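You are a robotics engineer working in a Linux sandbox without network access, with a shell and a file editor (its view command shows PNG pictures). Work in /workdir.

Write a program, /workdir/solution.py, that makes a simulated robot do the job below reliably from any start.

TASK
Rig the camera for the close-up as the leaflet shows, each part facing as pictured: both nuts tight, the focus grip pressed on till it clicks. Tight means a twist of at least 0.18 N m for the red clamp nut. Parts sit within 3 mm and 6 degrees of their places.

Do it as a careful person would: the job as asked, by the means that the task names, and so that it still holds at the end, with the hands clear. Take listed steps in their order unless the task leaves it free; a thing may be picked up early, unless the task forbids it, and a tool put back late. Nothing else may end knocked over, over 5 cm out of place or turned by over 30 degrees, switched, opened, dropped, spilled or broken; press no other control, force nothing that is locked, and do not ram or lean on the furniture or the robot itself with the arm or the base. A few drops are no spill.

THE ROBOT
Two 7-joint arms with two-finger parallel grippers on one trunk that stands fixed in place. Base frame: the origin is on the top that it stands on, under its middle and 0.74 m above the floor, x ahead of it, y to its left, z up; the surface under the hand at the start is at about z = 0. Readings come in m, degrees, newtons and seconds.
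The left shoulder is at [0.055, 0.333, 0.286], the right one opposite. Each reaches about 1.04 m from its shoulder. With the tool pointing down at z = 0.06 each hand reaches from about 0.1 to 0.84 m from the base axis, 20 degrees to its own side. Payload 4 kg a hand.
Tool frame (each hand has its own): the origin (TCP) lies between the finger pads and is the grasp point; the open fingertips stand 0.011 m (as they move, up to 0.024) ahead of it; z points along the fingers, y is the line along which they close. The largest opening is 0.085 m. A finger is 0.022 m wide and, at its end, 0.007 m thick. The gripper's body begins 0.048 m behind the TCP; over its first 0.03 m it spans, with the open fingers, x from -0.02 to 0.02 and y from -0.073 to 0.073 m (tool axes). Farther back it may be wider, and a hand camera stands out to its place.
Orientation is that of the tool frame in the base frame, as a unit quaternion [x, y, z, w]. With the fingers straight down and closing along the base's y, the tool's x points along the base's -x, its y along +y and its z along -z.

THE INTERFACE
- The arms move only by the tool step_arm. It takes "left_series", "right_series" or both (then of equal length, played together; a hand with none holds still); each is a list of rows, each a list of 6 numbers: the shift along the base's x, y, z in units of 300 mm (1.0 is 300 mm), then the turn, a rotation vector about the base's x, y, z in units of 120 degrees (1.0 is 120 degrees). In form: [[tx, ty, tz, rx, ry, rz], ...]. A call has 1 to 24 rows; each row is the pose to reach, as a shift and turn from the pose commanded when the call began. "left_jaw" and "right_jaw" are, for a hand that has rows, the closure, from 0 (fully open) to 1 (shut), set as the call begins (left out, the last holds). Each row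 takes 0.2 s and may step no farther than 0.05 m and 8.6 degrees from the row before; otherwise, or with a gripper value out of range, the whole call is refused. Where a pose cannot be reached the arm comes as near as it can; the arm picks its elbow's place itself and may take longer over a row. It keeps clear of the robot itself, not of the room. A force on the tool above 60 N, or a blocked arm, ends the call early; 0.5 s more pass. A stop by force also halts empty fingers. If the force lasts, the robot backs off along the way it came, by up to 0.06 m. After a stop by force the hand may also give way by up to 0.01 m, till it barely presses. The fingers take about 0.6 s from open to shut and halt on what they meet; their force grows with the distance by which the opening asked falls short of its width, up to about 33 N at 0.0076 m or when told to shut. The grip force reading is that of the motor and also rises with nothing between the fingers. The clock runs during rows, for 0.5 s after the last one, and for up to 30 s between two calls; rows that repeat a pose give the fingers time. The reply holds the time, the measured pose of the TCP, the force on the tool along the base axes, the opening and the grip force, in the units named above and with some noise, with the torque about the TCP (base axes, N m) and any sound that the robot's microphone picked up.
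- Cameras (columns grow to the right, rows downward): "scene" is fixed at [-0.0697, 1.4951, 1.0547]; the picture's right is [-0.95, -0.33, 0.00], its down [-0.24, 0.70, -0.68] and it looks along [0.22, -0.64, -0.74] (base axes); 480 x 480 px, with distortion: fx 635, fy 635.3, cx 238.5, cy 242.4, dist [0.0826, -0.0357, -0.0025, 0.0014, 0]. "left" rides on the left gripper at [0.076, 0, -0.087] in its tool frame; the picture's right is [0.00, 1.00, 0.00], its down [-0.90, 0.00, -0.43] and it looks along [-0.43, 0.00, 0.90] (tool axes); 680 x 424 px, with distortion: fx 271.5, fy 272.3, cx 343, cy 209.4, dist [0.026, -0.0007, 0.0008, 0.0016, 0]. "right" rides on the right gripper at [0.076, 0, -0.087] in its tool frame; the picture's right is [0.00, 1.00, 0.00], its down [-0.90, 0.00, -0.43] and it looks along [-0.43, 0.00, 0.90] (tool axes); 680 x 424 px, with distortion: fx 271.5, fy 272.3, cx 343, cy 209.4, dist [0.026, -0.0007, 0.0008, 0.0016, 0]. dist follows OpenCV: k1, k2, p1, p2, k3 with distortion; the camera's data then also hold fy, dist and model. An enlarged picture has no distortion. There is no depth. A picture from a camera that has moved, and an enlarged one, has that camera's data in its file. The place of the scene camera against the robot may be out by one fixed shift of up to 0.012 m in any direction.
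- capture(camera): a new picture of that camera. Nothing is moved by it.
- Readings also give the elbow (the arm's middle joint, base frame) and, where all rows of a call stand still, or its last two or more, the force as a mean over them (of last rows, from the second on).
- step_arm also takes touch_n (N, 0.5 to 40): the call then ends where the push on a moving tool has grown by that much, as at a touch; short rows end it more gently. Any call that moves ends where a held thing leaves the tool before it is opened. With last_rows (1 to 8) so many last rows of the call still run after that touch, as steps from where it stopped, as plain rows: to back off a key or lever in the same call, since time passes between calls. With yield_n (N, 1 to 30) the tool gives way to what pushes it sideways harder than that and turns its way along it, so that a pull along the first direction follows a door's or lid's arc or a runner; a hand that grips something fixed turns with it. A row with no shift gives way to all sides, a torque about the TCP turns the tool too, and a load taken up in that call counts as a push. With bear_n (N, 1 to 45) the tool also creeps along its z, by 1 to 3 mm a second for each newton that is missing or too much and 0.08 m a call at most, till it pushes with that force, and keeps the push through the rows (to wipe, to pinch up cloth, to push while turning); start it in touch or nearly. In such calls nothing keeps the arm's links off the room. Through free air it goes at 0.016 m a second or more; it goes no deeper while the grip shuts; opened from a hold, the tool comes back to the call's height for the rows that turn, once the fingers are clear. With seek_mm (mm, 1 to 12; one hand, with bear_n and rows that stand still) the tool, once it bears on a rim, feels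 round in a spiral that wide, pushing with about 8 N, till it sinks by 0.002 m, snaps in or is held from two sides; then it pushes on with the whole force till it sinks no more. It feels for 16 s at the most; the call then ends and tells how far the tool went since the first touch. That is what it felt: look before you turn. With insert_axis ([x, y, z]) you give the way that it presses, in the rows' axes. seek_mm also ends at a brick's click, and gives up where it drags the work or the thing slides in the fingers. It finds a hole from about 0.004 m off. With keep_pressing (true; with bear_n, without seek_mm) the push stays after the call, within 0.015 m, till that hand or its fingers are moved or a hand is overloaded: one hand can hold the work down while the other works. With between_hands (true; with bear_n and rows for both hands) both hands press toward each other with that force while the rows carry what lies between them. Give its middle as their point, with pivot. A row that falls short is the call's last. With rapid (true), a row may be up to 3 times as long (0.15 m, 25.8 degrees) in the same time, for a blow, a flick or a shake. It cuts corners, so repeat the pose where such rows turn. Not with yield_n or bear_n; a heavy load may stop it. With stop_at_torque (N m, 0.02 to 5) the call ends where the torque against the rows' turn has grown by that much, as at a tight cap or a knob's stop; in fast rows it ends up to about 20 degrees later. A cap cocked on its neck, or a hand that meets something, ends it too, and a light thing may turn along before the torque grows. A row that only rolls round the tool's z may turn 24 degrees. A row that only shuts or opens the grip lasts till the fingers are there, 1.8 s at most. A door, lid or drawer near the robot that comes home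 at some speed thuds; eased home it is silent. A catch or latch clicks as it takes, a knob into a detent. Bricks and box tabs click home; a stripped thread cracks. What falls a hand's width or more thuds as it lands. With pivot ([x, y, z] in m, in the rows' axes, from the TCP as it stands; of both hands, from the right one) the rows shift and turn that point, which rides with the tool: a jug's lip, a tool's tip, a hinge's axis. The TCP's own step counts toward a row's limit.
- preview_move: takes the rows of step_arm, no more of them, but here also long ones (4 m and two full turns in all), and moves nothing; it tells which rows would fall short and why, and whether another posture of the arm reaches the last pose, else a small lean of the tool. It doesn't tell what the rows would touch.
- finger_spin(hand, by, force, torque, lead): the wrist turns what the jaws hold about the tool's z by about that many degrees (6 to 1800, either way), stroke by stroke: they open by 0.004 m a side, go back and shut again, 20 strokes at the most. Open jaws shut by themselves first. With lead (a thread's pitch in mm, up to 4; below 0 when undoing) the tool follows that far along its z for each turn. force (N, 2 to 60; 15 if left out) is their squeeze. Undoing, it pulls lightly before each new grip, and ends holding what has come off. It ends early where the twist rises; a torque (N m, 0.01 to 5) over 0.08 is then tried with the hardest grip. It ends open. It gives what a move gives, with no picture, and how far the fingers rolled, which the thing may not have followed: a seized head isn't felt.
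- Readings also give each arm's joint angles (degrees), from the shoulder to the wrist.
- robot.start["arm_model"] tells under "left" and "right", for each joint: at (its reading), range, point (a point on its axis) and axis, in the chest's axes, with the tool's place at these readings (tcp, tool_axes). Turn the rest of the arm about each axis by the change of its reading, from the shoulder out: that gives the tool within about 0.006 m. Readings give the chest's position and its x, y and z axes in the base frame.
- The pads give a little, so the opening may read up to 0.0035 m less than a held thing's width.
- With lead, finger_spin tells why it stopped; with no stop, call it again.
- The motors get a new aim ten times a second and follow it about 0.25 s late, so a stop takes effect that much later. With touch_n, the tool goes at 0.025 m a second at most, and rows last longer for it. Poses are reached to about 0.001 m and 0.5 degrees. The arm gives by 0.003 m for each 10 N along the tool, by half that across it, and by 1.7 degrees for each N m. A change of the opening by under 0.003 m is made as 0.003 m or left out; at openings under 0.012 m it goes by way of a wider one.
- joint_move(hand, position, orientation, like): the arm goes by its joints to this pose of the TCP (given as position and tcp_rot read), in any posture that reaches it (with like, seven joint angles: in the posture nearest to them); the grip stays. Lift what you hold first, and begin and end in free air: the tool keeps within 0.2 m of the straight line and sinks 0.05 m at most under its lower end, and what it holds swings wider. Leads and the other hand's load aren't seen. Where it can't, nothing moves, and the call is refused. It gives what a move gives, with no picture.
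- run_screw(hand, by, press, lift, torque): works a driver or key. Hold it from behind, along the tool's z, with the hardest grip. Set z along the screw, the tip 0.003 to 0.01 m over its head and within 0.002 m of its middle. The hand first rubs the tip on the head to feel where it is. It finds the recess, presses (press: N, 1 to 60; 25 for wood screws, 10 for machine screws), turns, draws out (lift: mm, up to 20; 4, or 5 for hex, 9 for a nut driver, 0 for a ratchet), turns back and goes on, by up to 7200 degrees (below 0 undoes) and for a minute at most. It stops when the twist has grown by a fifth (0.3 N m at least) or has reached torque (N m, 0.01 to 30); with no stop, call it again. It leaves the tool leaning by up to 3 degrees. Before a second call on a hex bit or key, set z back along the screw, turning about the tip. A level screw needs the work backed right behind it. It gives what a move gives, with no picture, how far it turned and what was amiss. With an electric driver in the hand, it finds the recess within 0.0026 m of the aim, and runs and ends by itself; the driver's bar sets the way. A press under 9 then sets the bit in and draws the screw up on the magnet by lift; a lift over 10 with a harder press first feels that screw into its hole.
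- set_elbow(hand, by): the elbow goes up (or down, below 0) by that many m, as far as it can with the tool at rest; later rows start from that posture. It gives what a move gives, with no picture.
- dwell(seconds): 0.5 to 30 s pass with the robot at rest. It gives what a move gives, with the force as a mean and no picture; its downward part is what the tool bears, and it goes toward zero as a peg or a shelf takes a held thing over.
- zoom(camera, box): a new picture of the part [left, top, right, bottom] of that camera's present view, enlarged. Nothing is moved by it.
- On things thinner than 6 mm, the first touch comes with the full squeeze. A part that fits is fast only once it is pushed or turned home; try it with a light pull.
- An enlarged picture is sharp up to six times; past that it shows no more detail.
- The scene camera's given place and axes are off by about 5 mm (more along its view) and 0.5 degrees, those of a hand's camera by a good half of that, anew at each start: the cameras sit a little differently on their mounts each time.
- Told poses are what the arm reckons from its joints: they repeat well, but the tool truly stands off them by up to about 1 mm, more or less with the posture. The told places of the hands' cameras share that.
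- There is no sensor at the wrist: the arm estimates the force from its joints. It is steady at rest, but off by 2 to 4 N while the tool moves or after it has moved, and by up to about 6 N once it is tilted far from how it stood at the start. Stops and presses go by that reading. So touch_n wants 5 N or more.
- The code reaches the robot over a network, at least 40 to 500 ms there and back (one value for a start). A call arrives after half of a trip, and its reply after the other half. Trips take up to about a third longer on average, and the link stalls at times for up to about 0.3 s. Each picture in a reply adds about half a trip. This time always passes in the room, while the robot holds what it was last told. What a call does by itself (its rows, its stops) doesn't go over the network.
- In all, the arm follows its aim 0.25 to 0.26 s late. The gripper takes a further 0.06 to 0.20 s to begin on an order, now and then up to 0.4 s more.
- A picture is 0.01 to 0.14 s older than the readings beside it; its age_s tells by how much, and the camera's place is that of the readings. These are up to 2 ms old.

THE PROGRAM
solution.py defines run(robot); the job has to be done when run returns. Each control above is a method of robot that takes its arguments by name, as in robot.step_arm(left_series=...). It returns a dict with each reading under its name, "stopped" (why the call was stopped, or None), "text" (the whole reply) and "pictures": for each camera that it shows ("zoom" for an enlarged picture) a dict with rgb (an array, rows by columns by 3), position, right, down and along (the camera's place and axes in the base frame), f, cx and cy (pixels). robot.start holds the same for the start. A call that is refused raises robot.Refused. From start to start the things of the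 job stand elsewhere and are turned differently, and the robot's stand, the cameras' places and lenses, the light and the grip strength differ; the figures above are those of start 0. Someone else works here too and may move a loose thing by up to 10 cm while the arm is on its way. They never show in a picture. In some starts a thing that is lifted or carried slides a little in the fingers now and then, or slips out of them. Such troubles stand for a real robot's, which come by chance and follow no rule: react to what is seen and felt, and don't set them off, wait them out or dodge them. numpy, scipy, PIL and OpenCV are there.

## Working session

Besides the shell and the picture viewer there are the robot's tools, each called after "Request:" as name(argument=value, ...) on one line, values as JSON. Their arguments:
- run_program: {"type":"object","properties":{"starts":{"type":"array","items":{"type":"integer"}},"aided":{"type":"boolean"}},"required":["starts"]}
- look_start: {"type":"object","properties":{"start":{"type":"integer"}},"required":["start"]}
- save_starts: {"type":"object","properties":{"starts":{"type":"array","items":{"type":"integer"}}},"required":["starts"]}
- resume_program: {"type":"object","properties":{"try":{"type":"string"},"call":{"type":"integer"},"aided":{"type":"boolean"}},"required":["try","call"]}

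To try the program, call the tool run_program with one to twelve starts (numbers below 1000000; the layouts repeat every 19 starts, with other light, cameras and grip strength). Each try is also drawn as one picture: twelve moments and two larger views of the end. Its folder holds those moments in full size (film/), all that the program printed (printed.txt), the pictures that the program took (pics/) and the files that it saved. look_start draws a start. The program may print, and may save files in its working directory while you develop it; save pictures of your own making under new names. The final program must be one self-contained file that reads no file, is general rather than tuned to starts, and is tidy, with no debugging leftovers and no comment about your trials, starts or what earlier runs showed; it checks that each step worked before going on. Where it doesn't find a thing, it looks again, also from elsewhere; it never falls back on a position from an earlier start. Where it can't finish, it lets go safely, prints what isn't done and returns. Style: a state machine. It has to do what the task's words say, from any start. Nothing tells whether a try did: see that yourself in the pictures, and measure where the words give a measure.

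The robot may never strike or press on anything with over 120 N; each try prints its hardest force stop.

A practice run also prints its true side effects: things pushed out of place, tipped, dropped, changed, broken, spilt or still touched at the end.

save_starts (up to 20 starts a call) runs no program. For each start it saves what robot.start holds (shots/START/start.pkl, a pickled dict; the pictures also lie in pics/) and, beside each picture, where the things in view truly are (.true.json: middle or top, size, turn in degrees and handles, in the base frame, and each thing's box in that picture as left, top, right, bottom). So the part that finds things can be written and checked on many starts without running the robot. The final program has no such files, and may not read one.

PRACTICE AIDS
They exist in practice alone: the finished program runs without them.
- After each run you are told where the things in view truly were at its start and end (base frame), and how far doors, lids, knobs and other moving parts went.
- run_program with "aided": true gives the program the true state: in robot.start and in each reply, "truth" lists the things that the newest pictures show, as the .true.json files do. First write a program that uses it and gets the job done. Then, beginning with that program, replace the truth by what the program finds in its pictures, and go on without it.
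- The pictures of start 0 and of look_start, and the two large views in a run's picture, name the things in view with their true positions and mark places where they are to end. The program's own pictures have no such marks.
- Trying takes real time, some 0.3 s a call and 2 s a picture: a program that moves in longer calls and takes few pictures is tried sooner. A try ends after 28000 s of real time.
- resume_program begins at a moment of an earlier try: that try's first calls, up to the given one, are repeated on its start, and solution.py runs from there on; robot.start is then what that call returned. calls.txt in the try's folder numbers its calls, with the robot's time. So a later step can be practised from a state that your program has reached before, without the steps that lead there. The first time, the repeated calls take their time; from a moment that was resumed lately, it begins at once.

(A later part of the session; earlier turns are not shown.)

```bash
cd /workdir; cat w/src/80*
```

```text
# ---------------------------------------------------------------- the job

HOSTS = {host for _, host, _ in LEAFLET}
SURROUNDS = Shape([box(both(45), both(45), (-15, 20), DARK)]).corners
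FEELERS = ((0, 0), (0, 0), (0.9, 0), (-0.9, 0), (0, 0.9), (0, -0.9), (1.2, 1.2), (-1.2, -1.2), (1.2, -1.2), (-1.2, 1.2))
NUT_TORQUE, NUT_PITCH = 0.3, 1.0
PATIENCE = 8


class Job(Pilot):
    """The state machine; each state is a method that returns the next state."""

    def __init__(self, robot):
        super().__init__(robot)
        self.fitted = {}
        self.step, self.move, self.origin = None, None, None
        self.last_seen, self.searches = None, 0
        self.setbacks = Counter()
        self.attempts = 0

    def run(self):
        state = self.survey
        while state:
            try:
                state = state()
            except Setback as setback:
                print(f'{state.__name__}: {setback}')
                self.setbacks[self.step] += 1
                state = self.recover if self.setbacks[self.step] < PATIENCE else self.finish

    def survey(self):
        """Finds the sled and the kit, and how the left camera sits on its hand."""
        self.fold()
        views = self.tour(FIRST_STOPS, 40 * self.setbacks[None])
        shape = SHAPES['sled']
        guess = Sweep(views, (0.2, -0.1), (0.5, 0.8), 0.17).search(shape, np.eye(4), 360, 1)[0][1]
        frame, self.arm.correction = calibrate(alone(shape), guess, views, self.arm.correction, 8 * MM)
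        if judge(shape, frame, views).score < KINDS['sled'].proof:
            raise Setback('the sled is not in sight')
        self.bench.things = [Thing('sled', frame)]
        self.make_room()
        views += self.tour(MORE_STOPS)
        self.travel(tool_pose((frame[0, 3] + 0.05, frame[1, 3], SURVEY_HEIGHT), 180, (0, 30)))
        views.append(self.look())
        self.calibrate_on(self.bench.sled, views)
        self.bench.map_table(self.bench.recognise_all(views))
        return self.search if any(self.bench.missing(kind) for kind, _, _ in LEAFLET) else self.choose

    def search(self):
        """Looks for what is missing: round where it was last seen, or else over the whole table."""
        if self.last_seen is not None:
            kind, place = self.last_seen
            self.last_seen = None
            views = self.circle(place * [1, 1, 0], 0.2, (-110, 0, 110))
            self.bench.recognise(kind, Sweep(views, place - 0.15, place + 0.15, 0.16))
            note('searched near', kind, self.bench.missing(kind))
            return self.choose
        self.searches += 1
        views = self.tour(FIRST_STOPS + MORE_STOPS, 70 * (-1) ** self.searches)
        for rack in self.bench.all_of('card rack') if any(self.bench.missing(kind) for kind in CARDS) else ():
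            views += self.circle(rack.centre, 0.16, (-110, 0, 110), apply(rack.frame, rack.shape.corners * 1.5))
        self.bench.recognise_all(views, 0.8)
        note('searched', [kind for kind in KINDS if self.bench.missing(kind)])
        if self.step is not None and self.bench.missing(LEAFLET[self.step][0]):
            raise Setback(f'the {LEAFLET[self.step][0]} is not in sight')
        return self.choose

    def choose(self):
        """Plans the next move toward the leaflet's first open step."""
        self.step = next((step for step in range(len(LEAFLET)) if step not in self.fitted), None)
        if self.step is None:
            return self.finish
        kind, host, place = LEAFLET[self.step]
        parts = [part for part in self.bench.all_of(kind) if part not in self.fitted.values()]
        if not parts or self.last_seen is not None:
            return self.search
        host, seat = self.bench.all_of(host)[0], shift(np.array(place) * MM)
        parts = [part for part in parts if part.host] or parts
        moves = [move for move in (self.planner.plan(part, host, seat) for part in parts) if move]
        if not moves and self.setbacks[self.step]:
            moves = [move for move in (self.planner.clearing(part, host, seat) for part in parts) if move]
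        if not moves:
            self.planner.failed.clear()
            self.lose(parts[0])
            raise Setback(f'no hand can take the {kind}')
        self.move = min(moves, key=lambda move: move.cost)
        self.part = self.move.part
        self.use(self.move.arm)
        if not self.arm.calibrated:
            self.calibrate_on(self.bench.sled if self.move.host else self.part)
        return self.inspect

    def lose(self, part, place=None):
        self.bench.things.remove(part)
        self.last_seen = part.kind, part.centre if place is None else place

    def inspect(self):
        """Measures the part closely, just before taking it."""
        move, part = self.move, self.part
        hover = raised(part.frame @ move.grasp.tool, BACK_OFF, move.entry.way)
        views = self.look_across(part, hover, 0.02) if KINDS[part.kind].period else []
        self.travel(hover, move.entry.opening)
        views.append(self.look_at(part, 0.02))
        verdict, frame = self.bench.best_match(part.kind, part.frame, views, 8 * MM, self.obstacles(part))
        latest = judge(part.shape, frame, views[-1:], self.obstacles(part))
        note('inspect', verdict, latest, apart(frame, part.frame), frame[:3, 3] * 1e3)
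        if verdict.score < 0.3 or latest.score < 0.2:
            self.bench.rejected.append((part.kind, part.frame))
            self.lose(part)
            print(f'the {part.kind} is not where it was')
            return self.search
        turned = apart(frame, part.frame)[1]
        part.put(frame, part.host)
        move.entry = self.planner.entry(self.arm, part, frame, move.grasp)
        return self.grasp if move.entry and turned < 30 else self.choose

    def grasp(self):
        """Closes the fingers on the part and lifts it clear."""
        move, arm, part = self.move, self.arm, self.part
        tool = part.frame @ move.grasp.tool
        self.origin = Move(arm, part, move.grasp, None, None, part.frame, move.entry, 0.0)
        self.line(raised(tool, BACK_OFF - 0.01, move.entry.way), width=move.entry.opening)
        stopped = arm.play(between(arm.aim, tool, 0.005), touch_n=TOUCH)
        if stopped and apart(arm.tool, tool)[0] > 2 * MM:
            self.planner.failed.append((arm, move.grasp, part.frame))
            raise Setback(f'the fingers met something on their way to the {part.kind}')
        arm.set_width(0)
        note('gripped', stopped, arm.width, arm.reading('grip_force'), difference(tool, arm.tool) * 1e3)
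        if not self.is_gripped():
            raise Setback(f'the fingers did not close on the {part.kind}')
        self.held = inverse(move.grasp.tool)
        held, verdict = self.measure_load(self.look_at_load(), self.held, 3 * MM, GRIPPED_SLACK)
        note('in hand', verdict, (held[:3, 3] - self.held[:3, 3]) * 1e3, np.degrees(difference(self.held, held)[3:]))
        self.held = held
        top = raised(arm.aim, move.entry.straight)
        self.follow(between(arm.aim, top, 0.008) + between(top, raised(top, BACK_OFF / 2, move.entry.way), 0.02))
        return self.carry

    def is_gripped(self):
        width = self.move.grasp.width
        return max(width - 4.5 * MM, 1.5 * MM) < self.arm.width < width + 2.5 * MM

    def seat_tool(self, height):
        """The tool's pose that holds the part this high over its goal."""
        return raised(self.move.goal, height) @ inverse(self.held)

    def mouth(self):
        """How high over its goal the part meets its guides."""
        return KINDS[self.part.kind].guide * MM if self.move.host else self.move.exit.straight - 6 * MM

    def carry(self):
        """Brings the part high over its goal and makes sure of the sled and of the part's seat in the hand."""
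        move, shape = self.move, self.part.shape
        low = self.mouth() + 0.02
        over = self.bench.top_of(self.bench.sled, self.part) + 0.015 - move.goal[2, 3] - shape.low[2]
        self.travel(self.seat_tool(over if over > low and self.planner.reaches(self.arm, self.seat_tool(over)) else low))
        if not self.is_gripped():
            raise Setback(f'the {self.part.kind} has left the hand')
        self.track_load(self.look_at_load())
        if move.host and not self.measure_sled([self.hide_load(self.look(apply(move.goal, SURROUNDS * 1.8)))], 5 * MM):
            self.find_sled()
            self.replan()
            self.travel(self.seat_tool(low))
        self.line(self.seat_tool(low), 0.02)
        self.attempts = 0
        return self.align

    def replan(self):
        """Finds anew how the held part goes onto a host that has moved."""
        move = self.move
        fittings = self.planner.fittings(self.part, move.host, move.seat, (self.arm, move.grasp))
        if not fittings:
            self.move = self.origin
        else:
            self.move = fittings[0]

    def align(self):
        """Measures the held part and its seat in one picture, just above the guides."""
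        move = self.move
        self.line(self.seat_tool(self.mouth() + 0.006), 0.005, touch_n=TOUCH)
        view = self.look_at_load(apply(raised(move.goal, self.mouth() / 2), SURROUNDS))
        self.track_load(view)
        if move.host:
            if not self.measure_sled([self.hide_load(view)], 2.5 * MM):
                raise Setback('the sled is not where it was')
            if move.host.host:
                frame, share = self.refit(move.host, [view], 1.5 * MM, HOST_SLACK)
                note('host', share, difference(move.host.frame, frame) * 1e3)
                move.host.put(frame, move.host.host)
        return self.insert

    def insert(self):
        """Lowers the part into its guides, feeling round for them where it meets their rim."""
        kind, mouth = self.part.kind, self.mouth()
        drop = KINDS[kind].drop * MM if self.move.host else 0.0
        aside = self.move.goal[:3, :2] @ FEELERS[self.attempts] * MM
        above, entered = (raised(self.seat_tool(height), 1, aside) for height in (mouth + 0.004, max(mouth - 0.005, drop)))
        self.line(above, 0.01)
        poses = between(above, entered, 0.0015) + between(entered, self.seat_tool(drop), 0.003)
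        stopped = self.arm.play(poses, touch_n=TOUCH)
        height = self.arm.tool[2, 3] - self.seat_tool(0)[2, 3]
        note('inserted', self.attempts, stopped, difference(self.seat_tool(drop), self.arm.tool) * 1e3, self.arm.reading('wrist_force'))
        if not self.is_gripped():
            raise Setback(f'the {kind} has left the hand')
        if height < max(mouth - 0.005, drop + 0.002):
            if not self.move.host:
                return self.release
            if kind in ('nut', 'grip'):
                return self.tighten if kind == 'nut' else self.press
            if height > drop + 0.004:
                stopped = self.arm.play(between(self.arm.aim, self.seat_tool(drop), 0.002), touch_n=2 * TOUCH)
                note('pushed', stopped, difference(self.seat_tool(drop), self.arm.tool) * 1e3)
            return self.release
        self.attempts += 1
        self.line(raised(self.arm.aim, 0.006), 0.01)
        if self.attempts == len(FEELERS):
            raise Setback(f'the {kind} does not go in')
        return self.align if self.attempts % 3 == 1 else self.insert

    def tighten(self):
        """Runs the nut down, centring the hand between turns, till the twist has stopped it twice running."""
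        arm, stops = self.arm, 0
        place = (self.move.goal @ self.move.grasp.tool)[:3, 3] - UP * 2.5 * MM
        self.part.put(self.move.goal, self.move.host)
        self.held = None
        for _ in range(9):
            arm.set_width(0.042)
            self.line(tool_pose(place, yaw_and_lean(arm.tool)[0]), 0.01)
            reply = self.link.call('finger_spin', hand=arm.side, by=120 if stops else 720, torque=NUT_TORQUE, lead=NUT_PITCH)
            arm.forget_aim()
            note('spin', (arm.tool[:3, 3] - place) * 1e3, reply['text'])
            stops = stops + 1 if 'twist' in (reply['stopped'] or '') else 0
            if stops == 2:
                self.move.exit.opening = 0.044
                return self.release
        raise Setback('the nut does not come tight')

    def press(self):
        """Presses the focus grip on till it is heard to snap in."""
        self.arm.play(between(self.arm.aim, self.seat_tool(-0.014), 0.001), touch_n=32)
        heard = self.link.reply['text']
        note('pressed', difference(self.seat_tool(0), self.arm.tool) * 1e3, heard)
        self.line(self.seat_tool(0), 0.005)
        if 'snap' not in heard and 'click' not in heard:
            raise Setback('the focus grip did not click')
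        return self.release

    def release(self):
        """Opens the fingers and backs off."""
        move = self.move
        self.arm.set_width(move.exit.opening)
        self.part.put(move.goal, move.host)
        self.held = None
        self.line(raised(self.arm.aim, BACK_OFF, move.exit.way), 0.015)
        return self.verify if move.host else self.choose

    def verify(self):
        """Looks whether the part sits on its seat; if not, it will be taken again from where it is."""
        part, move = self.part, self.move
        views = [self.look_at(part, 0.04)]
        if part.kind in HOSTS or part.kind == 'rod':
            views += self.look_across(part, self.arm.tool, 0.04)
        self.measure_sled(views, 3 * MM, part)
        frame = fit(alone(part.shape), move.goal, views, 4 * MM, SEATED_SLACK, self.obstacles(part))
        verdict = judge(part.shape, frame, views, self.obstacles(part))
        note('verify', verdict, (inverse(move.goal) @ frame)[:3, 3] * 1e3, np.degrees(difference(move.goal, frame)[3:]))
        if part.kind in HOSTS:
            part.put(frame, move.host)
        self.fitted[self.step] = part
        return self.choose

    def recover(self):
        """Gets the hand clear after a setback, and takes up the work again."""
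        arm = self.arm
        arm.forget_aim()
        if not self.bench.stands:
            return self.survey
        if self.held is not None and self.is_gripped():
            self.line(raised(arm.aim, max(self.seat_tool(self.mouth() + 0.02)[2, 3] - arm.aim[2, 3], 0.005)), 0.008)
            if self.move is not self.origin and self.setbacks[self.step] % 2 == 0:
                self.planner.failed.append((arm, self.move.grasp, self.origin.seat))
                self.move = self.origin
            return self.carry
        if self.held is not None:
            self.lose(self.part, arm.tool[:3, 3])
            self.held = None
        arm.set_width(min(arm.width + 0.012, FULL_OPENING))
        if arm.tool[2, 3] < 0.25:
            self.line(raised(arm.aim, 0.06, -arm.tool[:3, 2]), 0.015)
        return self.choose

    def finish(self):
        """Leaves the hands clear and tells what is not done."""
        undone = [LEAFLET[step][0] for step in range(len(LEAFLET)) if step not in self.fitted]
        print('not fitted: ' + ', '.join(undone) if undone else 'the camera is rigged')
        with suppress(Setback):
            self.park()
        return None


def run(robot):
    Job(robot).run()
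```

```bash
cd /workdir; cat w/t_slide.py; echo ------; cat w/t_insp.py; echo -----; cat w/t_post.py; echo ----; cat w/t_plan.py; echo ---; cat w/base.py w/n.sh w/show.py
```

```text
exec(open('/workdir/w/t_load.py').read().split("if __name__=='__main__':\n  for run")[0])
NEAR=slack(.4,.3,1,.3,1,.4); FAR=slack(.4,.3,2,.3,1,.4); TURN=slack(.4,.3,2,.3,5,.4); SIDE=slack(3,.3,1,.3,1,.4)
def rate(w,shape,h):
    fr=w.tool@h; e=find_edges(w,shape,fr,MM,w.others)
    if e is None: return 0,0
    t=np.abs(e.normals@w.tool[:3,1])<.7
    v=judge(shape,fr,[w],w.others)
    return (v.edges+e.matched[t].sum()/(t.sum()+1))/2*(.3+.7*v.colours), t.sum()
def track(w,shape,held,kind):
    def f(s,free,reach=2.5*MM):
        fr=fit(alone(shape),w.tool@s@held,[w],reach,free,w.others,w.tool[:3,:3]); return inverse(w.tool)@fr
    down=-w.tool[2,:3]*[1,0,1]
    near=f(np.eye(4),NEAR,1.5*MM); r0,n=rate(w,shape,near)
    if n<3: return near,r0,r0
    hub=np.array([0,0,fingertip(w.d['width'])-.008])
    C=[(f(shift(down*d*MM),FAR),.04) for d in (2.5,5,7.5,10,13,-3)]
    C+=[(f(swivelled(shift(down*d*MM),hub,(0,1,0),a),TURN),.09) for d in (0,4) for a in(-12,-7,-3,3,7,12)]
    C+=[(f(pose(x*MM),SIDE),.09) for x in (-6,-3,3,6)]
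    r,h=max(((rate(w,shape,h)[0]*(1-1.3*p),h) for h,p in C),key=lambda p:p[0])
    return (h if r>r0 else near),r0,r
rng=np.random.default_rng(1)
res={}
for run in sys.argv[1:]:
    for seq in sequences(run):
        v=seq[0]; kind=v.d['things'][v.d['part']][0]; shape=SHAPES[kind]
        held,ref=meas(v,shape,v.d['held'],3*MM,GRIPPED_SLACK)
        if kind=='nut' and len(res.get(('nut','none'),[]))>8: continue
        for w in seq[1:]:
            true,_=meas(w,shape,held,2*MM,slack(1,.3,1,.3,1.5,.4))
            down=-w.tool[2,:3]*[1,0,1]; hub=np.array([0,0,fingertip(w.d['width'])-.008])
            for name,s in [('none',np.eye(4)),('down',shift(down*rng.uniform(1,9)*MM)),('side',pose(rng.uniform(-6,6)*MM*(kind!='rod'))),('turn',swivelled(shift(down*rng.uniform(0,4)*MM),hub,(0,1,0),rng.uniform(-10,10)))]:
                believed=inverse(s)@true if name!='none' else held
                h,v0,v1=track(w,shape,believed,kind); e=dd(shape,true,h)
                bad=abs(e[0])>.8 or abs(e[1])>3 or abs(e[2])>2.5
                res.setdefault((kind,name),[]).append(bad)
                if bad and name in('none','down') and kind!='rod' or name=='none' and bad: print(run[9:],f'v{w.n}',kind,name,dd(shape,believed,true).round(1),'err',e.round(1),f'near {v0:.2f} far {v1:.2f}',flush=True)
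for n in('none','down','side','turn'): print(n,' '.join(f'{k[0]} {sum(v)}/{len(v)}' for k,v in res.items() if k[1]==n and sum(v)))
------
exec(open('/workdir/w/show.py').read().split("if __name__")[0])
class FakeP(Pilot):
    def __init__(s,v):
        s.bench=Bench([np.array([.06,.33,0]),np.array([.06,-.33,0])]); T=[Thing(k,f) for k,f,h in v.d['things']]
        for t,(k,f,h) in zip(T,v.d['things']):
            if h is not None: t.put(f,T[h]) if T[h].host is None or True else 0
        for _ in range(3):
            for t,(k,f,h) in zip(T,v.d['things']):
                if h is not None: t.put(f,T[h])
        s.bench.things=T; s.bench.stands=[(SHAPES['leaflet stand'],f) for f in v.d['stands']]; s.part=T[v.d['part']] if v.d['part'] is not None else None; s.held=None
LOG=[]
def note(*a): LOG.append(a)
def groups(run,state):
    n=len(glob.glob(f'/workdir/runs/{run}/my/*.pkl')); g=[]
    for i in range(1,n+2):
        d=pickle.load(open(f'/workdir/runs/{run}/my/{i:03d}.pkl','rb'))[4] if i<=n else None
        if g and (d is None or d['state']!=state or d['part']!=g[0].d['part'] or len(g)==2 and state=='inspect'): yield g; g=[]
        if d and d['state']==state: v=view(run,i); v.n=i; g.append(v)
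def fv(v): return f'e{v.edges:.2f} c{v.colours:.2f} s{v.score:.2f}'
if __name__=='__main__':
  for run in sys.argv[2:]:
    t0=time.time(); lo=[]
    if sys.argv[1]=='i':
      for g in groups(run,'inspect'):
        p=FakeP(g[-1]); part=p.part; b=p.bench
        v0,f0=likeliest(b.matches(part.kind,part.frame,g,8*MM,b.solids(part)))
        v1,f1=b.locate(part.kind,Sweep(g,part.centre-.04,part.centre+.04,.16),part)
        b.fallen.add(part.kind)
        v2,f2=b.locate(part.kind,Sweep(g,part.centre-.04,part.centre+.04,.16),part)
        d1,d2=apart(f0,f1),apart(f0,f2); lo.append(f'{part.kind[:4]} {v1.score:.2f}')
        if max(d1[0],d2[0])>.0005 or tilt_of(f2)>1 or v1.score<.45 or (KINDS[part.kind].period==360 and apart(f1,part.frame)[1]>20): print(run[9:],g[-1].n,part.kind,fv(v0),'|',fv(v1),f'{d1[0]*1e3:.1f} {d1[1]:.0f} |',fv(v2),f'{d2[0]*1e3:.1f} {d2[1]:.0f} tilt {tilt_of(f2):.0f}',flush=True)
    else:
      for g in groups(run,'verify'):
        p=FakeP(g[-1]); part=p.part; p.measure_sled(g,3*MM,part); goal=part.frame
        v,f=p.appraise(part,goal,g); a=LOG[-1]; d=apart(goal,f); lo.append(f'{part.kind[:4]} {v.edges:.2f}/{a[3].edges:.2f}')
        if v.edges<.66 or d[0]>.0016 or d[1]>2.5: print(run[9:],g[-1].n,part.kind,fv(a[1]),'rival',fv(a[3]),'->',(inverse(goal)@f)[:3,3].round(4)*1e3,f'{d[1]:.1f}',flush=True)
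    print(run,f'{time.time()-t0:.0f}s',len(lo))
-----
import re,sys,glob,numpy as np
for f in sorted(glob.glob(f'/workdir/runs/{sys.argv[1]}_*/log.txt')):
    R=[];el=0;jm=0
    for l in open(f):
        m=re.search(r'p=\[([^]]*)\].*q=\[([^]]*)\]',l)
        if not m: continue
        p=np.array(eval(m[1])); q=np.array(eval(m[2])); R.append(np.r_[p,q]); el+='set_elbow' in l; jm+='joint_move' in l
    R=np.array(R); q=R[:,3:]
    side=np.abs(np.sin(np.radians(q[:,1]))*np.sin(np.radians(q[:,2])))
    print(f[14:24],len(R),'set_elbow',el,'jm',jm,'max|q1|',np.abs(q[:,0]).max(),'|q3|>60: %.2f >90: %.2f'%((np.abs(q[:,2])>60).mean(),(np.abs(q[:,2])>90).mean()),'plane tilt max %.0f'%np.degrees(np.arcsin(side.max())),'p90 %.0f'%np.degrees(np.arcsin(np.percentile(side,90))),'q6max',np.abs(q[:,5]).max(),'q7max',np.abs(q[:,6]).max())
----
exec(open('/workdir/w/t_map.py').read().split("if __name__")[0])
class Rob:
    def __init__(s,n): s.start=pickle.load(open(f'/workdir/shots/{n}/start.pkl','rb'))
def park(arm,y):
    az=100 if arm.side=='left' else math.degrees(math.asin(np.clip((y-0.62+0.33)/0.27,-0.87,0.77)))
    return arm.at_polar(0.3 if arm.side=='left' else .27,az,.36,az+180)
def setpose(arm,t):
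    arm.link.reply={**arm.link.reply,arm.side+'_position':t[:3,3],arm.side+'_tcp_rot':Rotation.from_matrix(t[:3,:3]).as_quat(),arm.side+'_joint angles':(arm.posture(t) or [np.zeros(7)])[0]}; arm.aim=t
for s in map(int,sys.argv[1:]):
    b=bench(s); link=Link(Rob(s)); arms=[Arm(link,'left'),Arm(link,'right')]
    for a in arms: setpose(a,park(a,b.sled.frame[1,3]))
    P=Planner(b,arms); out=[]; t0=time.time(); last=arms[0]
    for kind,hk,at in LEAFLET:
        for rep in range(4):
            parts=[t for t in b.all_of(kind) if t.host is None]
            if not parts: out.append(f'{kind}:MISSING'); break
            host=b.all_of(hk)[0]; seat=shift(np.array(at)*MM)
            ms=[m for m in (P.plan(p,host,seat) for p in parts) if m]
            if not ms: ms=[m for m in (P.clearing(p,host,seat) for p in parts) if m]
            if not ms:
                out.append(f'{kind}:NOPLAN({len(P.fittings(parts[0],host,seat))})'); parts[0].put(host.frame@seat,host); break
            m=min(ms,key=lambda m:m.cost); fl=''
            if m.arm is not last:
                if not P.route(last,P.rests[last],.085,b.solids()): fl+=' NOPARK'
                setpose(last,P.rests[last]); last=m.arm
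            tool=m.part.frame@m.grasp.tool
            if not P.route(m.arm,raised(tool,BACK_OFF,m.entry.way),m.entry.opening,b.solids()): fl+=' NOROUTE1'
            setpose(m.arm,raised(raised(tool,m.entry.straight),BACK_OFF,m.entry.way))
            hov=raised(m.goal@m.grasp.tool,m.exit.straight+KINDS[kind].drop*MM)
            if not P.route(m.arm,hov,m.grasp.width,b.solids(m.part),(m.part.shape,inverse(m.grasp.tool))): fl+=' NOROUTE2'
            setpose(m.arm,raised(m.goal@m.grasp.tool,BACK_OFF,m.exit.way))
            if m.cost>.9 or fl or not m.host: out.append(f"{m.part.kind}:{m.arm.side[0]}{'' if m.host else ' STAGE'} p{m.grasp.pitch} w{m.grasp.width*1e3:.0f} c{m.cost:.1f} q{m.arm.posture(tool)[0][6]:.0f}{fl}")
            m.part.put(m.goal,m.host)
            if m.host: break
    print(s,f'{time.time()-t0:.0f}s',' | '.join(out),flush=True)
---
import math, time, pickle, os
import numpy as np
import cv2
from scipy.spatial.transform import Rotation as Rot

def Rz(d): return Rot.from_euler('z', d, degrees=True).as_matrix()
def Ry(d): return Rot.from_euler('y', d, degrees=True).as_matrix()
def Rx(d): return Rot.from_euler('x', d, degrees=True).as_matrix()
DOWN = np.diag([-1., 1., -1.])
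def down(yaw=0, pitch=0): return Rz(yaw) @ Ry(pitch) @ DOWN
def wrap(a): return (a + 180) % 360 - 180
SH = {'left': np.array([0.06, 0.33, 0.2856]), 'right': np.array([0.06, -0.33, 0.2856])}
L1, L2, L3 = 0.4208, 0.3143, 0.3095
def ik(h, p, R):
    w = p - L3 * R[:, 2] - SH[h]
    d = np.linalg.norm(w)
    c = (d * d - L1 * L1 - L2 * L2) / (2 * L1 * L2)
    if abs(c) > 1: return None
    q4 = math.acos(c); az = math.atan2(w[1], w[0])
    q2 = math.atan2(math.hypot(w[0], w[1]), w[2]) - math.atan2(L2 * math.sin(q4), L1 + L2 * c)
    M = (Rz(math.degrees(az)) @ Ry(math.degrees(q2 + q4))).T @ R @ np.diag([-1., -1, 1])
    q6 = math.acos(np.clip(M[2, 2], -1, 1)); q5 = math.atan2(M[1, 2], M[0, 2]); q7 = math.atan2(M[2, 1], -M[2, 0])
    s = 1 if h == 'left' else -1
    return np.degrees([-s * az, q2, 0, q4, s * q5, q6, s * q7])
def ok(q): return q is not None and 15 < q[3] < 140 and abs(q[5]) < 112 and abs(q[0]) < 130

class X:
    def __init__(s, robot):
        s.r = robot; s.last = robot.start
        s.cmd = {h: s.pose(h) for h in ('left', 'right')}
    def pose(s, h):
        return np.array(s.last[h + '_position']), Rot.from_quat(s.last[h + '_tcp_rot']).as_matrix()
    def follow(s, h, poses, jaw=None, hold=0, **kw):
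        poses = list(poses) + [poses[-1]] * hold
        for i in range(0, len(poses), 20):
            p0, R0 = s.cmd[h]
            rows = []; prev = np.zeros(3)
            for p, R in poses[i:i + 20]:
                rv = Rot.from_matrix(R @ R0.T).as_rotvec(degrees=True)
                rows.append([float(v) for v in list((p - p0) / 0.3) + list(rv / 120)])
            a = {h + '_series': rows}
            if jaw is not None: a[h + '_jaw'] = float(jaw)
            s.last = s.r.step_arm(**a, **kw)
            if s.last['stopped'] or 'out of reach' in s.last['text']:
                print('stopped', s.last['stopped'], [l for l in s.last['text'].split('\n') if 'reach' in l]); s.cmd[h] = s.pose(h); return s.last
            s.cmd[h] = poses[i:i + 20][-1]
        return s.last
    def move(s, h, p=None, R=None, step=0.045, ang=8.0, **kw):
        p0, R0 = s.cmd[h]
        p = p0 if p is None else np.array(p, float); R = R0 if R is None else R
        rv = Rot.from_matrix(R @ R0.T).as_rotvec()
        n = max(1, int(math.ceil(max(np.linalg.norm(p - p0) / step, np.degrees(np.linalg.norm(rv)) / ang))))
        return s.follow(h, [(p0 + (p - p0) * (i + 1) / n, Rot.from_rotvec(rv * (i + 1) / n).as_matrix() @ R0) for i in range(n)], **kw)
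    def jm(s, h, p, R):
        q = ik(h, np.array(p), R)
        q[6] = np.clip(q[6], -170, 170)
        s.last = s.r.joint_move(hand=h, position=[float(v) for v in p], orientation=[float(v) for v in Rot.from_matrix(R).as_quat()], like=[float(v) for v in q])
        s.cmd[h] = s.pose(h)
        return s.last
    def cam(s, h):
        p, R = s.pose(h)
        return p + R @ [0.076, 0, -0.087], R @ np.array([[0, 1, 0], [-0.9036, 0, -0.4284], [-0.4284, 0, 0.9036]]).T
    def zoom_at(s, h, T, rad, name):
        c, C = s.cam(h)
        d = C.T @ (np.array(T) - c)
        u, v = 343 + 271.5 * d[0] / d[2], 209.4 + 272.3 * d[1] / d[2]
        hh = max(35.5, min(212, 271.5 * rad / d[2])); hw = hh * 680 / 424
        u = np.clip(u, hw, 680 - hw); v = np.clip(v, hh, 424 - hh)
        r = s.r.zoom(camera=h, box=[int(u - hw), int(v - hh), int(u + hw), int(v + hh)])
        pic = dict(r['pictures']['zoom']); pic['tcp'] = s.pose(h); pic['hand'] = h; pic['truth'] = r.get('truth')
        save(name, pic)
        return pic
def save(name, pic):
    os.makedirs('my', exist_ok=True)
    cv2.imwrite('my/' + name + '.png', pic['rgb'][..., ::-1])
    pickle.dump({k: v for k, v in pic.items() if k != 'rgb'}, open('my/' + name + '.pkl', 'wb'))
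#!/bin/bash
# usage: n.sh RUN fromcall tocall [grep -v pattern]
awk -v a=$2 -v b=$3 '{c=substr($1,2)+0; if(c>=a&&c<=b)print}' /workdir/runs/$1/notes.txt | sed -E 's/^  //; s/stopped in row ([0-9]+) \((left|right) hand\): the force on the tool changed[^[]*/touch@\1 /; s/stopped: the twist.*/TWIST/; s/\[ /[/g; s/ \]/]/g; s/-0\.([] ])/0\1/g; s/([0-9])\.([] ])/\1\2/g' | grep -Ev "${4:-XXXX}" | cut -c1-170
exec(open('/workdir/w/ld.py').read())
def view(run,n):
    p=f'/workdir/runs/{run}/my/{n:03d}'; fr,f,c,bl,d=pickle.load(open(p+'.pkl','rb'))
    v=View(cv2.imread(p+'.png')[...,::-1].copy(),fr,f,c[0],c[1],[(gripper_shape(round(d['width']*1e3),1.5),bl[0])]); v.d=d; v.tool=bl[0]
    v.solids=[(SHAPES[k],(bl[0]@d['held'] if i==d['part'] and d['held'] is not None else f)) for i,(k,f,h) in enumerate(d['things'])]
    return v
def overlay(v,sc=1):
    img=cv2.resize(v.rgb,(680*sc,424*sc)) if tuple(v.size)!=(680*sc,424*sc) else v.rgb.copy()
    k=img.shape[1]/v.size[0]
    allS=v.solids+[(gripper_shape(round(v.d['width']*1e3)),v.tool)]
    for i,(sh,fr) in enumerate(allS):
        px=np.linalg.norm(apply(fr,sh.middle)-v.eye)/v.f
        p,_=sh.outline(apply(inverse(fr),v.eye),max(5*px,sh.radius/200)); p=apply(fr,p); p=p[v.inside(v.project(p))]
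        p=p[~hidden(v.eye,p,allS[:i]+allS[i+1:])]
        for q in v.project(p):
            x,y=int(round((q[0]+.5)*k-.5)),int(round((q[1]+.5)*k-.5))
            img[y:y+2,x:x+2]=(255,0,255) if i==v.d['part'] else (0,255,255) if i==len(allS)-1 else (0,255,0)
    return img
if __name__=='__main__':
    raw=sys.argv[1]=='-r'; a=sys.argv[1+raw:]; ims=[]
    for x in a:
        if not x.isdigit(): run=x; continue
        v=view(run,int(x)); im=cv2.resize(v.rgb,(680,424)) if raw else overlay(v)
        cv2.putText(im,f"{run[:3]}/{run[9:]} v{x} {v.d['state']}",(4,14),0,.5,(255,255,0)); ims.append(im)
    save('/workdir/w/a.png',grid(ims,2 if len(ims)<5 else 3))
```

```bash
cd /workdir; cat w/t_held.py; echo; ls runs | tail -12; grep -h "spin\|pressed\|HEARD" runs/021_start1/notes.txt | cut -c1-420 | head -30
```

```text
exec(open('/workdir/w/show.py').read().split("if __name__")[0])
def true_of(v,kind,near):
    T=v.d['truth']; T=T['things'] if isinstance(T,dict) and 'things' in T else T
    c=[t for t in T or [] if NAMES.get(t['name'])==kind]
    return min(c,key=lambda t:np.linalg.norm(np.array(t['centre'])-near),default=None)
if __name__=='__main__':
  for run in sys.argv[1:]:
    last=None; line=''
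    for p in sorted(glob.glob(f'/workdir/runs/{run}/my/*.pkl')):
        n=int(p[-7:-4]); v=view(run,n); d=v.d
        if d['held'] is None: continue
        kind=d['things'][d['part']][0]; t=true_of(v,kind,v.tool[:3,3])
        if not t: continue
        c=apply(inverse(v.tool),t['centre'])*1e3
        if d['state']=='grasp':
            if line: print(line)
            ref=c; line=f"{run[4:]} v{n} {kind} err0 {(apply(d['held'],SHAPES[kind].middle)*1e3-c).round(1)} :"
        elif line: line+=f" {(c-ref).round(1)}"
    print(line)

017_start9
018_start9
019_start3
020_start9
021_start0
021_start1
021_start2
021_start3
021_start4
021_start5
021_start7
021_start8
  c167 v57 spin [ 0.9 0.5 -2. ] fingers rolled: 720.0 | strokes: 5
  c170 v57 spin [ 0.8 0.6 -2. ] fingers rolled: 720.0 | strokes: 5
  c173 v57 spin [ 0.5 0.9 -2.3] fingers rolled: 720.0 | strokes: 5
  c176 v57 spin [0.4 0.8 0.1] fingers rolled: 156.0 | strokes: 3 | stopped: the twist at the wrist rose to the torque asked for
  c179 v57 spin [-0.4 0.6 -0.3] fingers rolled: 2.0 | strokes: 2 | stopped: the twist at the wrist rose to the torque asked for
  c200 v63 spin [ 0.5 0.8 -0.6] fingers rolled: 720.0 | strokes: 5
  c203 v63 spin [ 0.6 0.3 -1.4] fingers rolled: 720.0 | strokes: 5
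  c206 v63 spin [ 0.9 0.3 -2. ] fingers rolled: 720.0 | strokes: 5
  c209 v63 spin [ 1. -0.1 0. ] fingers rolled: 209.0 | strokes: 4 | stopped: the twist at the wrist rose to the torque asked for
  c212 v63 spin [ 1. 0.7 -0.3] fingers rolled: 1.0 | strokes: 2 | stopped: the twist at the wrist rose to the torque asked for
  c232 v69 HEARD press heard: snap
  c232 v69 pressed [ 0.2 -1.5 -5.7 -6.4 -0.1 1.6] heard: snap
```

```bash
cd /workdir; for s in 0 1 2 3 4 5 7 8; do grep -h "pressed" runs/021_start$s/notes.txt | cut -c1-200; done; sed -n '226,237p' runs/021_start1/log.txt | cut -c1-330; sed -n '160,184p' runs/021_start1/log.txt | cut -c1-230; cat w/ld.py; cat w/t_map.py | head -30
```

```text
  c232 v69 pressed [ 0.2 -1.5 -5.7 -6.4 -0.1 1.6] heard: snap
  c246 v70 pressed [-0.9 0.5 -6.5 0.1 -0.1 2.6] heard: snap
  c276 v75 pressed [-0.5 -0. -1.4 -6.6 -0.3 -2. ] heard: snap | stopped in row 15 (left hand): the force on the tool changed by as much as was asked; the commanded pose now lies on the row's line, as 
  c247 v73 pressed [ 0. -0.8 -1.3 -4. -2.6 3.3] heard: snap | stopped in row 15 (left hand): the force on the tool changed by as much as was asked; the commanded pose now lies on the row's line, as fa
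  c261 v77 pressed [ 0.4 -0. -4. 0.8 -6.2 -3.1] heard: snap
226 t=846.1 carry zoom {'camera': 'left', 'box': [98, 50, 593, 358]} p=[0.3021, 0.0396, 0.1109] F=[0.0, -0.5, 0.9] w=0.0316 q=[70.9, 27.0, 28.4, 116.5, -19.3, 41.0, -120.8] 
227 t=848.6 carry step_arm {'left_series': 1} p=[0.3028, 0.0406, 0.0916] F=[1.0, 0.3, 2.3] w=0.0316 q=[69.4, 29.3, 26.8, 117.7, -21.3, 37.6, -118.8] 
228 t=849.9 align step_arm {'left_series': 3, 'touch_n': 7.0} p=[0.3015, 0.041, 0.0781] F=[-1.1, -1.9, 1.4] w=0.0316 q=[68.5, 30.9, 25.6, 118.5, -22.7, 35.3, -117.7] 
229 t=849.9 align zoom {'camera': 'left', 'box': [162, 123, 534, 355]} p=[0.3015, 0.041, 0.0781] F=[-1.1, -1.9, 1.4] w=0.0316 q=[68.5, 30.9, 25.6, 118.5, -22.7, 35.3, -117.7] 
230 t=851.7 insert step_arm {'left_series': 1} p=[0.302, 0.0422, 0.0768] F=[0.5, -2.1, 0.1] w=0.0316 q=[69.2, 31.2, 26.1, 118.4, -22.2, 35.5, -118.3] 
231 t=854.4 insert step_arm {'left_series': 9, 'touch_n': 7.0} p=[0.3019, 0.0409, 0.06] F=[1.3, -2.8, 3.8] w=0.0316 q=[67.9, 33.3, 24.5, 119.0, -23.9, 32.7, -116.9] 
232 t=858.1 press step_arm {'left_series': 15, 'touch_n': 32} p=[0.3022, 0.0405, 0.0533] F=[-2.4, -1.7, 22.3] w=0.0312 q=[66.8, 34.0, 23.3, 119.5, -25.1, 31.2, -115.5] heard: snap
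233 t=859.4 press step_arm {'left_series': 2} p=[0.3022, 0.0405, 0.0533] F=[1.0, -6.7, 9.3] w=0.0312 q=[66.9, 34.0, 23.4, 119.5, -25.0, 31.2, -115.6] 
234 t=861.5 release step_arm {'left_series': 1, 'left_jaw': 0.54} p=[0.3022, 0.0405, 0.0532] F=[-0.1, -1.9, 1.9] w=0.0392 q=[66.8, 34.0, 23.3, 119.5, -25.1, 31.2, -115.6] 
235 t=863.5 release step_arm {'left_series': 6} p=[0.3017, 0.0439, 0.1307] F=[0.8, -1.3, -1.0] w=0.0392 q=[73.1, 24.8, 30.7, 115.5, -16.7, 44.5, -122.8] 
236 t=863.5 verify zoom {'camera': 'left', 'box': [208, 122, 483, 293]} p=[0.3017, 0.0439, 0.1307] F=[0.8, -1.3, -1.0] w=0.0392 q=[73.1, 24.8, 30.7, 115.5, -16.7, 44.5, -122.8] 
237 t=870.1 inspect step_arm {'left_series': 20, 'left_jaw': 0.0} p=[0.2349, 0.3479, 0.1439] F=[1.6, -0.3, 1.6] w=0.0853 q=[-30.2, 11.6, -17.5, 134.2, -2.7, 50.1, 73.8] 
160 t=336.9 insert step_arm {'left_series': 1} p=[0.3712, 0.1938, 0.1009] F=[0.3, 0.3, -0.8] w=0.0293 q=[38.6, 23.4, 19.9, 124.4, -14.4, 33.7, 21.5] 
161 t=337.9 align step_arm {'left_series': 1, 'touch_n': 7.0} p=[0.3695, 0.1942, 0.1028] F=[0.9, -1.1, 0.6] w=0.0293 q=[39.0, 22.6, 20.0, 125.2, -14.2, 32.9, 21.2] 
162 t=337.9 align zoom {'camera': 'left', 'box': [129, 91, 575, 369]} p=[0.3695, 0.1942, 0.1028] F=[0.9, -1.1, 0.6] w=0.0293 q=[39.0, 22.6, 20.0, 125.2, -14.2, 32.9, 21.2] 
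163 t=339.8 insert step_arm {'left_series': 1} p=[0.3699, 0.1941, 0.1001] F=[1.0, -0.4, 1.5] w=0.0293 q=[38.8, 23.1, 19.8, 125.3, -14.5, 32.4, 21.4] 
164 t=342.6 insert step_arm {'left_series': 10, 'touch_n': 7.0} p=[0.3694, 0.1951, 0.0859] F=[-0.6, 2.4, 3.8] w=0.0293 q=[37.6, 25.2, 18.6, 125.9, -15.7, 30.0, 22.5] stopped in row 10 (left hand): the force on the tool changed by 
165 t=343.8 tighten step_arm {'left_series': 1, 'left_jaw': 0.51} p=[0.3702, 0.1942, 0.0858] F=[0.7, -1.0, 0.9] w=0.0424 q=[37.8, 25.2, 18.6, 125.8, -15.6, 30.1, 22.3] 
166 t=344.8 tighten step_arm {'left_series': 1} p=[0.3698, 0.1933, 0.0769] F=[0.2, -1.3, 1.3] w=0.0424 q=[37.1, 26.8, 17.8, 125.5, -16.3, 29.5, 22.9] 
167 t=394.3 tighten finger_spin {'hand': 'left', 'by': 720, 'torque': 0.3, 'lead': 1.0} p=[0.3702, 0.1946, 0.075] F=[0.2, -0.5, 0.6] w=0.044 q=[-14.4, 40.0, -54.4, 123.2, 49.7, 43.2, 136.4] fingers rolled: 720.0 | strokes: 5
168 t=395.9 tighten step_arm {'left_series': 1, 'left_jaw': 0.51} p=[0.3702, 0.1947, 0.0749] F=[0.2, -0.5, 0.5] w=0.0407 q=[-14.4, 40.0, -54.4, 123.2, 49.7, 43.1, 136.4] 
169 t=396.9 tighten step_arm {'left_series': 1} p=[0.3691, 0.1943, 0.077] F=[-0.3, -0.3, -0.1] w=0.0407 q=[-14.9, 39.5, -54.8, 123.7, 49.6, 42.7, 136.4] 
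170 t=455.3 tighten finger_spin {'hand': 'left', 'by': 720, 'torque': 0.3, 'lead': 1.0} p=[0.3701, 0.1947, 0.075] F=[0.7, -1.4, 1.9] w=0.044 q=[-16.2, 41.8, -57.6, 123.1, 52.0, 45.2, 134.1] fingers rolled: 720.0 | strokes: 5
171 t=456.8 tighten step_arm {'left_series': 1, 'left_jaw': 0.51} p=[0.3701, 0.1947, 0.0749] F=[0.7, -1.3, 2.0] w=0.0407 q=[-16.2, 41.8, -57.6, 123.1, 52.0, 45.2, 134.1] 
172 t=457.8 tighten step_arm {'left_series': 1} p=[0.369, 0.1943, 0.077] F=[1.6, -0.9, -0.3] w=0.0407 q=[-16.1, 41.0, -57.7, 123.8, 52.4, 44.5, 133.3] 
173 t=515.9 tighten finger_spin {'hand': 'left', 'by': 720, 'torque': 0.3, 'lead': 1.0} p=[0.3698, 0.195, 0.0747] F=[-0.2, 0.0, 0.4] w=0.044 q=[-17.2, 42.5, -58.8, 123.4, 52.9, 45.5, 133.3] fingers rolled: 720.0 | strokes: 5
174 t=517.6 tighten step_arm {'left_series': 1, 'left_jaw': 0.51} p=[0.3698, 0.195, 0.0747] F=[-0.2, 0.0, 0.5] w=0.0407 q=[-17.2, 42.5, -58.8, 123.4, 52.9, 45.5, 133.3] 
175 t=518.6 tighten step_arm {'left_series': 1} p=[0.3697, 0.1941, 0.077] F=[-1.2, -1.2, -0.6] w=0.0407 q=[-16.8, 41.9, -58.8, 123.4, 52.9, 45.6, 132.8] 
176 t=545.0 tighten finger_spin {'hand': 'left', 'by': 720, 'torque': 0.3, 'lead': 1.0} p=[0.3697, 0.1949, 0.0771] F=[-0.6, 0.4, -0.5] w=0.0444 q=[-7.2, 33.9, -42.4, 124.0, 39.9, 36.3, 82.4] fingers rolled: 156.0 | strokes: 3 | st
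177 t=546.5 tighten step_arm {'left_series': 1, 'left_jaw': 0.51} p=[0.3697, 0.1949, 0.077] F=[-0.6, 0.4, -0.6] w=0.0412 q=[-7.2, 33.9, -42.4, 124.0, 39.9, 36.3, 82.4] 
178 t=547.5 tighten step_arm {'left_series': 1} p=[0.3686, 0.1946, 0.077] F=[0.0, -0.6, -0.3] w=0.0412 q=[-7.7, 34.1, -42.8, 123.9, 39.4, 36.5, 83.0] 
179 t=559.5 tighten finger_spin {'hand': 'left', 'by': 120, 'torque': 0.3, 'lead': 1.0} p=[0.3689, 0.1947, 0.0767] F=[1.1, -1.2, -1.4] w=0.0444 q=[-9.2, 35.1, -45.2, 123.8, 41.7, 37.7, 90.2] fingers rolled: 2.0 | strokes: 2 | stop
180 t=560.5 release step_arm {'left_series': 1, 'left_jaw': 0.48} p=[0.3689, 0.1947, 0.0766] F=[1.1, -1.2, -1.4] w=0.0444 q=[-9.2, 35.2, -45.2, 123.8, 41.7, 37.7, 90.2] 
181 t=562.5 release step_arm {'left_series': 6} p=[0.3691, 0.1943, 0.1574] F=[0.9, -1.2, -1.2] w=0.0444 q=[-18.9, 26.8, -56.9, 117.9, 29.1, 50.5, 101.2] 
182 t=562.5 verify zoom {'camera': 'left', 'box': [212, 115, 476, 279]} p=[0.3691, 0.1943, 0.1574] F=[0.9, -1.2, -1.2] w=0.0444 q=[-18.9, 26.8, -56.9, 117.9, 29.1, 50.5, 101.2] 
183 t=568.3 inspect step_arm {'left_series': 8, 'left_jaw': 0.45} p=[0.1969, -0.0304, 0.1105] F=[1.5, 0.1, 1.0] w=0.0472 q=[34.2, 37.1, -51.5, 113.1, 39.2, 49.0, 72.5] 
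184 t=568.3 inspect zoom {'camera': 'left', 'box': [259, 142, 431, 249]} p=[0.1969, -0.0304, 0.1105] F=[1.5, 0.1, 1.0] w=0.0472 q=[34.2, 37.1, -51.5, 113.1, 39.2, 49.0, 72.5] 
import re
import glob, pickle, json, os, sys, time
src=''.join(open(f).read() for f in sorted(glob.glob('/workdir/w/src/*.py')))
exec(compile(src,'/tmp/all.py','exec')); open('/tmp/all.py','w').write(src)
np.set_printoptions(precision=3,suppress=True,linewidth=170)
def load(path, width=85):
    fr,f,c,bl=pickle.load(open(path+'.pkl','rb'))[:4]
    return View(cv2.imread(path+'.png')[...,::-1].copy(),fr,f,c[0],c[1],[(gripper_shape(width,1.5),b) for b in bl])
def survey(s): return [load(p[:-4]) for p in sorted(glob.glob(f'/workdir/data/{s}/s*.png'))]+[load(f'/workdir/data/{s}/leaf')]
NAMES={'camera sled':'sled','carbon rod':'rod','rod clamp':'clamp','film camera':'camera','macro lens':'lens','filter hood':'hood','orange lens filter':'orange','green lens filter':'green','memory cartridge':'cartridge','camera battery':'battery','accessory bar':'bar','little monitor':'monitor','camera microphone':'microphone','camera floodlight':'floodlight','white diffuser':'diffuser'}
def truth(s):
    out=[]
    for f in glob.glob(f'/workdir/shots/{s}/pics/*.true.json'):
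        for t in json.load(open(f))['things']:
            n=NAMES.get(t['name'])
            if not n: continue
            sh=SHAPES[n]; fr=pose(*t['centre'],t['yaw'])@shift(-sh.middle)
            if n not in('rod','lens'): fr[2,3]=0.004 if n in('green','orange','diffuser','cartridge') else 0
            if not any(m==n and np.linalg.norm(g[:3,3]-fr[:3,3])<.005 for m,g in out): out.append((n,fr))
    return out
def draw(img,v,shape,fr,col=(0,255,0),sc=1):
    p,_=shape.outline(apply(inverse(fr),v.eye),shape.radius/60)
    for q in v.project(apply(fr,p)):
        x,y=int(round((q[0]+.5)*sc-.5)),int(round((q[1]+.5)*sc-.5))
        if 0<=x<img.shape[1] and 0<=y<img.shape[0]: img[y,x]=col
    return img
def save(path,img): cv2.imwrite(path,np.ascontiguousarray(img[...,::-1]))
def grid(ims,cols):
    ims=list(ims)+[np.zeros_like(ims[0])]*(-len(ims)%cols)
    return np.vstack([np.hstack(ims[i:i+cols]) for i in range(0,len(ims),cols)])
exec(open('/workdir/w/ld.py').read())
def bench(s):
    th,st,cells,bare,cl=pickle.load(open(f'/workdir/data/bench{s}.pkl','rb'))
    b=Bench([(.06,.33),(.06,-.33)])
    b.things=[Thing(k,f) for k,f in th]; b.stands=[(SHAPES['leaflet stand'],f) for f in st]; b.cells,b.bare,b.clutter=cells,bare,cKDTree(cl)
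    return b
def plot(b,s,sc=620):
    y0=b.sled.frame[1,3]
    img=np.full((int(.82*sc),int(.96*sc),3),60,np.uint8)
    P=lambda p:(int((y0+.45-p[1])*sc),int((.72-p[0])*sc))
    for c,ba in zip(b.cells,b.bare): cv2.circle(img,P(c),3,(170,170,170) if ba else (110,110,110),-1)
    for c in b.clutter.data: cv2.circle(img,P(c),2,(255,0,255),-1)
    for sh,fr in b.solids():
        for lo,hi in sh.rings:
            if sh is SHAPES['trunk'] and hi[0,2]>.3: continue
            cv2.polylines(img,[cv2.convexHull(np.array([P(p) for p in apply(fr,np.vstack([lo,hi]))]))],True,(0,0,0),1)
    for t in b.things: cv2.putText(img,t.kind[:5],P(t.centre),0,.35,(0,0,255))
    for c,r in b.free_spots(): cv2.circle(img,P(c),int(r*sc),(0,200,0),1)
    cv2.putText(img,f'{s} y={y0:.2f}',(5,15),0,.5,(255,255,0))
    return img
if __name__=='__main__':
    save('w/a.png',grid([plot(bench(s),s) for s in map(int,sys.argv[1:])],3))
```

```bash
cd /workdir; grep -h HEARD runs/02*/notes.txt runs/01[5-9]*/notes.txt 2>/dev/null | sed -E 's/^ *c[0-9]+ v[0-9]+ //; s/\| stopped.*//' | sort | uniq -c; grep -h "leaves\|left the" runs/021_*/log.txt | cut -c1-60,150-500 | head; w/n.sh 021_start0 95 150 | head -50
```

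```text
      1 HEARD carry heard: thud | stops so far: 1, the hardest at 68 N 
      1 HEARD press heard: pop
      3 HEARD press heard: snap
      2 HEARD press heard: snap 
      1 HEARD recover heard: pop
      1 HEARD release heard: thud
222 t=526.2 carry step_arm {'right_series': 19} p=[0.1137, 0ped in row 5 (right hand): the held thing left the tool; the commanded pose is now the measured one
c98 v40 searched []
c98 v40 == t=188 step 1 rod left p0 w15 open 27/20 cost 0.9 
c103 v42 inspect [e0.65 c0.85 x1.9 s0.55] [e0.59 c0.90 x0.9 s0.49] (0.0051 0.162) [497.4 688 13.6]
c106 v42 gripped None 0.0150 33.100 [-0.5 0.2 -0.3 -4.3 4.2 2.8]
c107 v43 in hand [e0.83 c0.65 x0.5 s0.51] [0 0.1 0] [0 0 -0.1]
c110 v44 load [e0.70 c0.89 x0.5 s0.53] [e0.91 c0.87 x0.6 s0.70] [0 -0.1 5.1] [0 1.2 0.1]
c111 v45 sled 0.646 [0.1 -0.2 0 -0.1 0 0.1]
c114 v46 load [e0.84 c0.87 x0.6 s0.65] [e0.89 c0.89 x0.6 s0.70] [0 -0.1 4.6] [0 1.1 0]
c114 v46 sled 0.617 [0 -0.1 0.1 -0.3 0.2 3.1]
c116 v46 inserted 0 None [0.4 0.1 0.4 -5.9 5.2 1.4] [0.3, -0.2, 1.4]
c121 v48 sled 0.618 [-0.2 0.3 -0.2 -0.6 -0.4 -1.5]
c121 v48 verify [e0.52 c0.83 x1.9 s0.44] [0 -0.7 2.1] [1.9 0 0.3]
c121 v48 == t=222 step 2 clamp left p0 w24 open 42/32 cost 0.1 
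c125 v50 inspect [e0.91 c0.72 x2.0 s0.70] [e0.94 c0.86 x1.0 s0.78] (0.0008 0.0712) [139.8 714.8 0.3]
c128 v50 gripped None 0.0241 33.100 [0.1 -0.1 -0.1 -4.4 0.2 2.2]
c129 v51 in hand [e0.95 c0.78 x1.0 s0.73] [0.2 -0.4 -0.1] [0 0.1 0.1]
c133 v52 load [e0.89 c0.73 x1.0 s0.65] [e0.92 c0.72 x1.0 s0.67] [-0.4 0.2 0.7] [0 0.1 0]
c134 v53 sled 0.625 [0.4 -0.4 -0.1 -0.2 -0.1 0.2]
c137 v54 load [e0.72 c0.81 x1.0 s0.57] [e0.90 c0.84 x1.0 s0.73] [-0.1 0.3 0.7] [0.1 0 0]
c137 v54 sled 0.702 [0.1 0 0 0 -0.3 -0.7]
c139 v54 inserted 0 touch@8 [0.3 -0.1 16.8 3.3 -3.8 -3.7] [-0.1, -1.7, -1.3]
c142 v55 load [e0.69 c0.80 x1.0 s0.54] [e0.91 c0.81 x1.0 s0.72] [-0.5 -0.1 -0.5] [0 -0.7 0]
c142 v55 sled 0.716 [0 -0.1 0 0.1 -0.1 0.3]
c144 v55 inserted 1 touch@10 [0.3 0.5 17.4 -0.2 -3.9 3.6] [0.2, -1.2, -1.5]
c147 v55 inserted 2 touch@10 [0.5 -0.4 16.6 -2.3 0.1 -6.3] [1.5, -0.2, 0.7]
c150 v55 inserted 3 touch@10 [0.1 0.7 15.9 1.8 -5.9 3.6] [-1.3, -0.4, -0.4]
```

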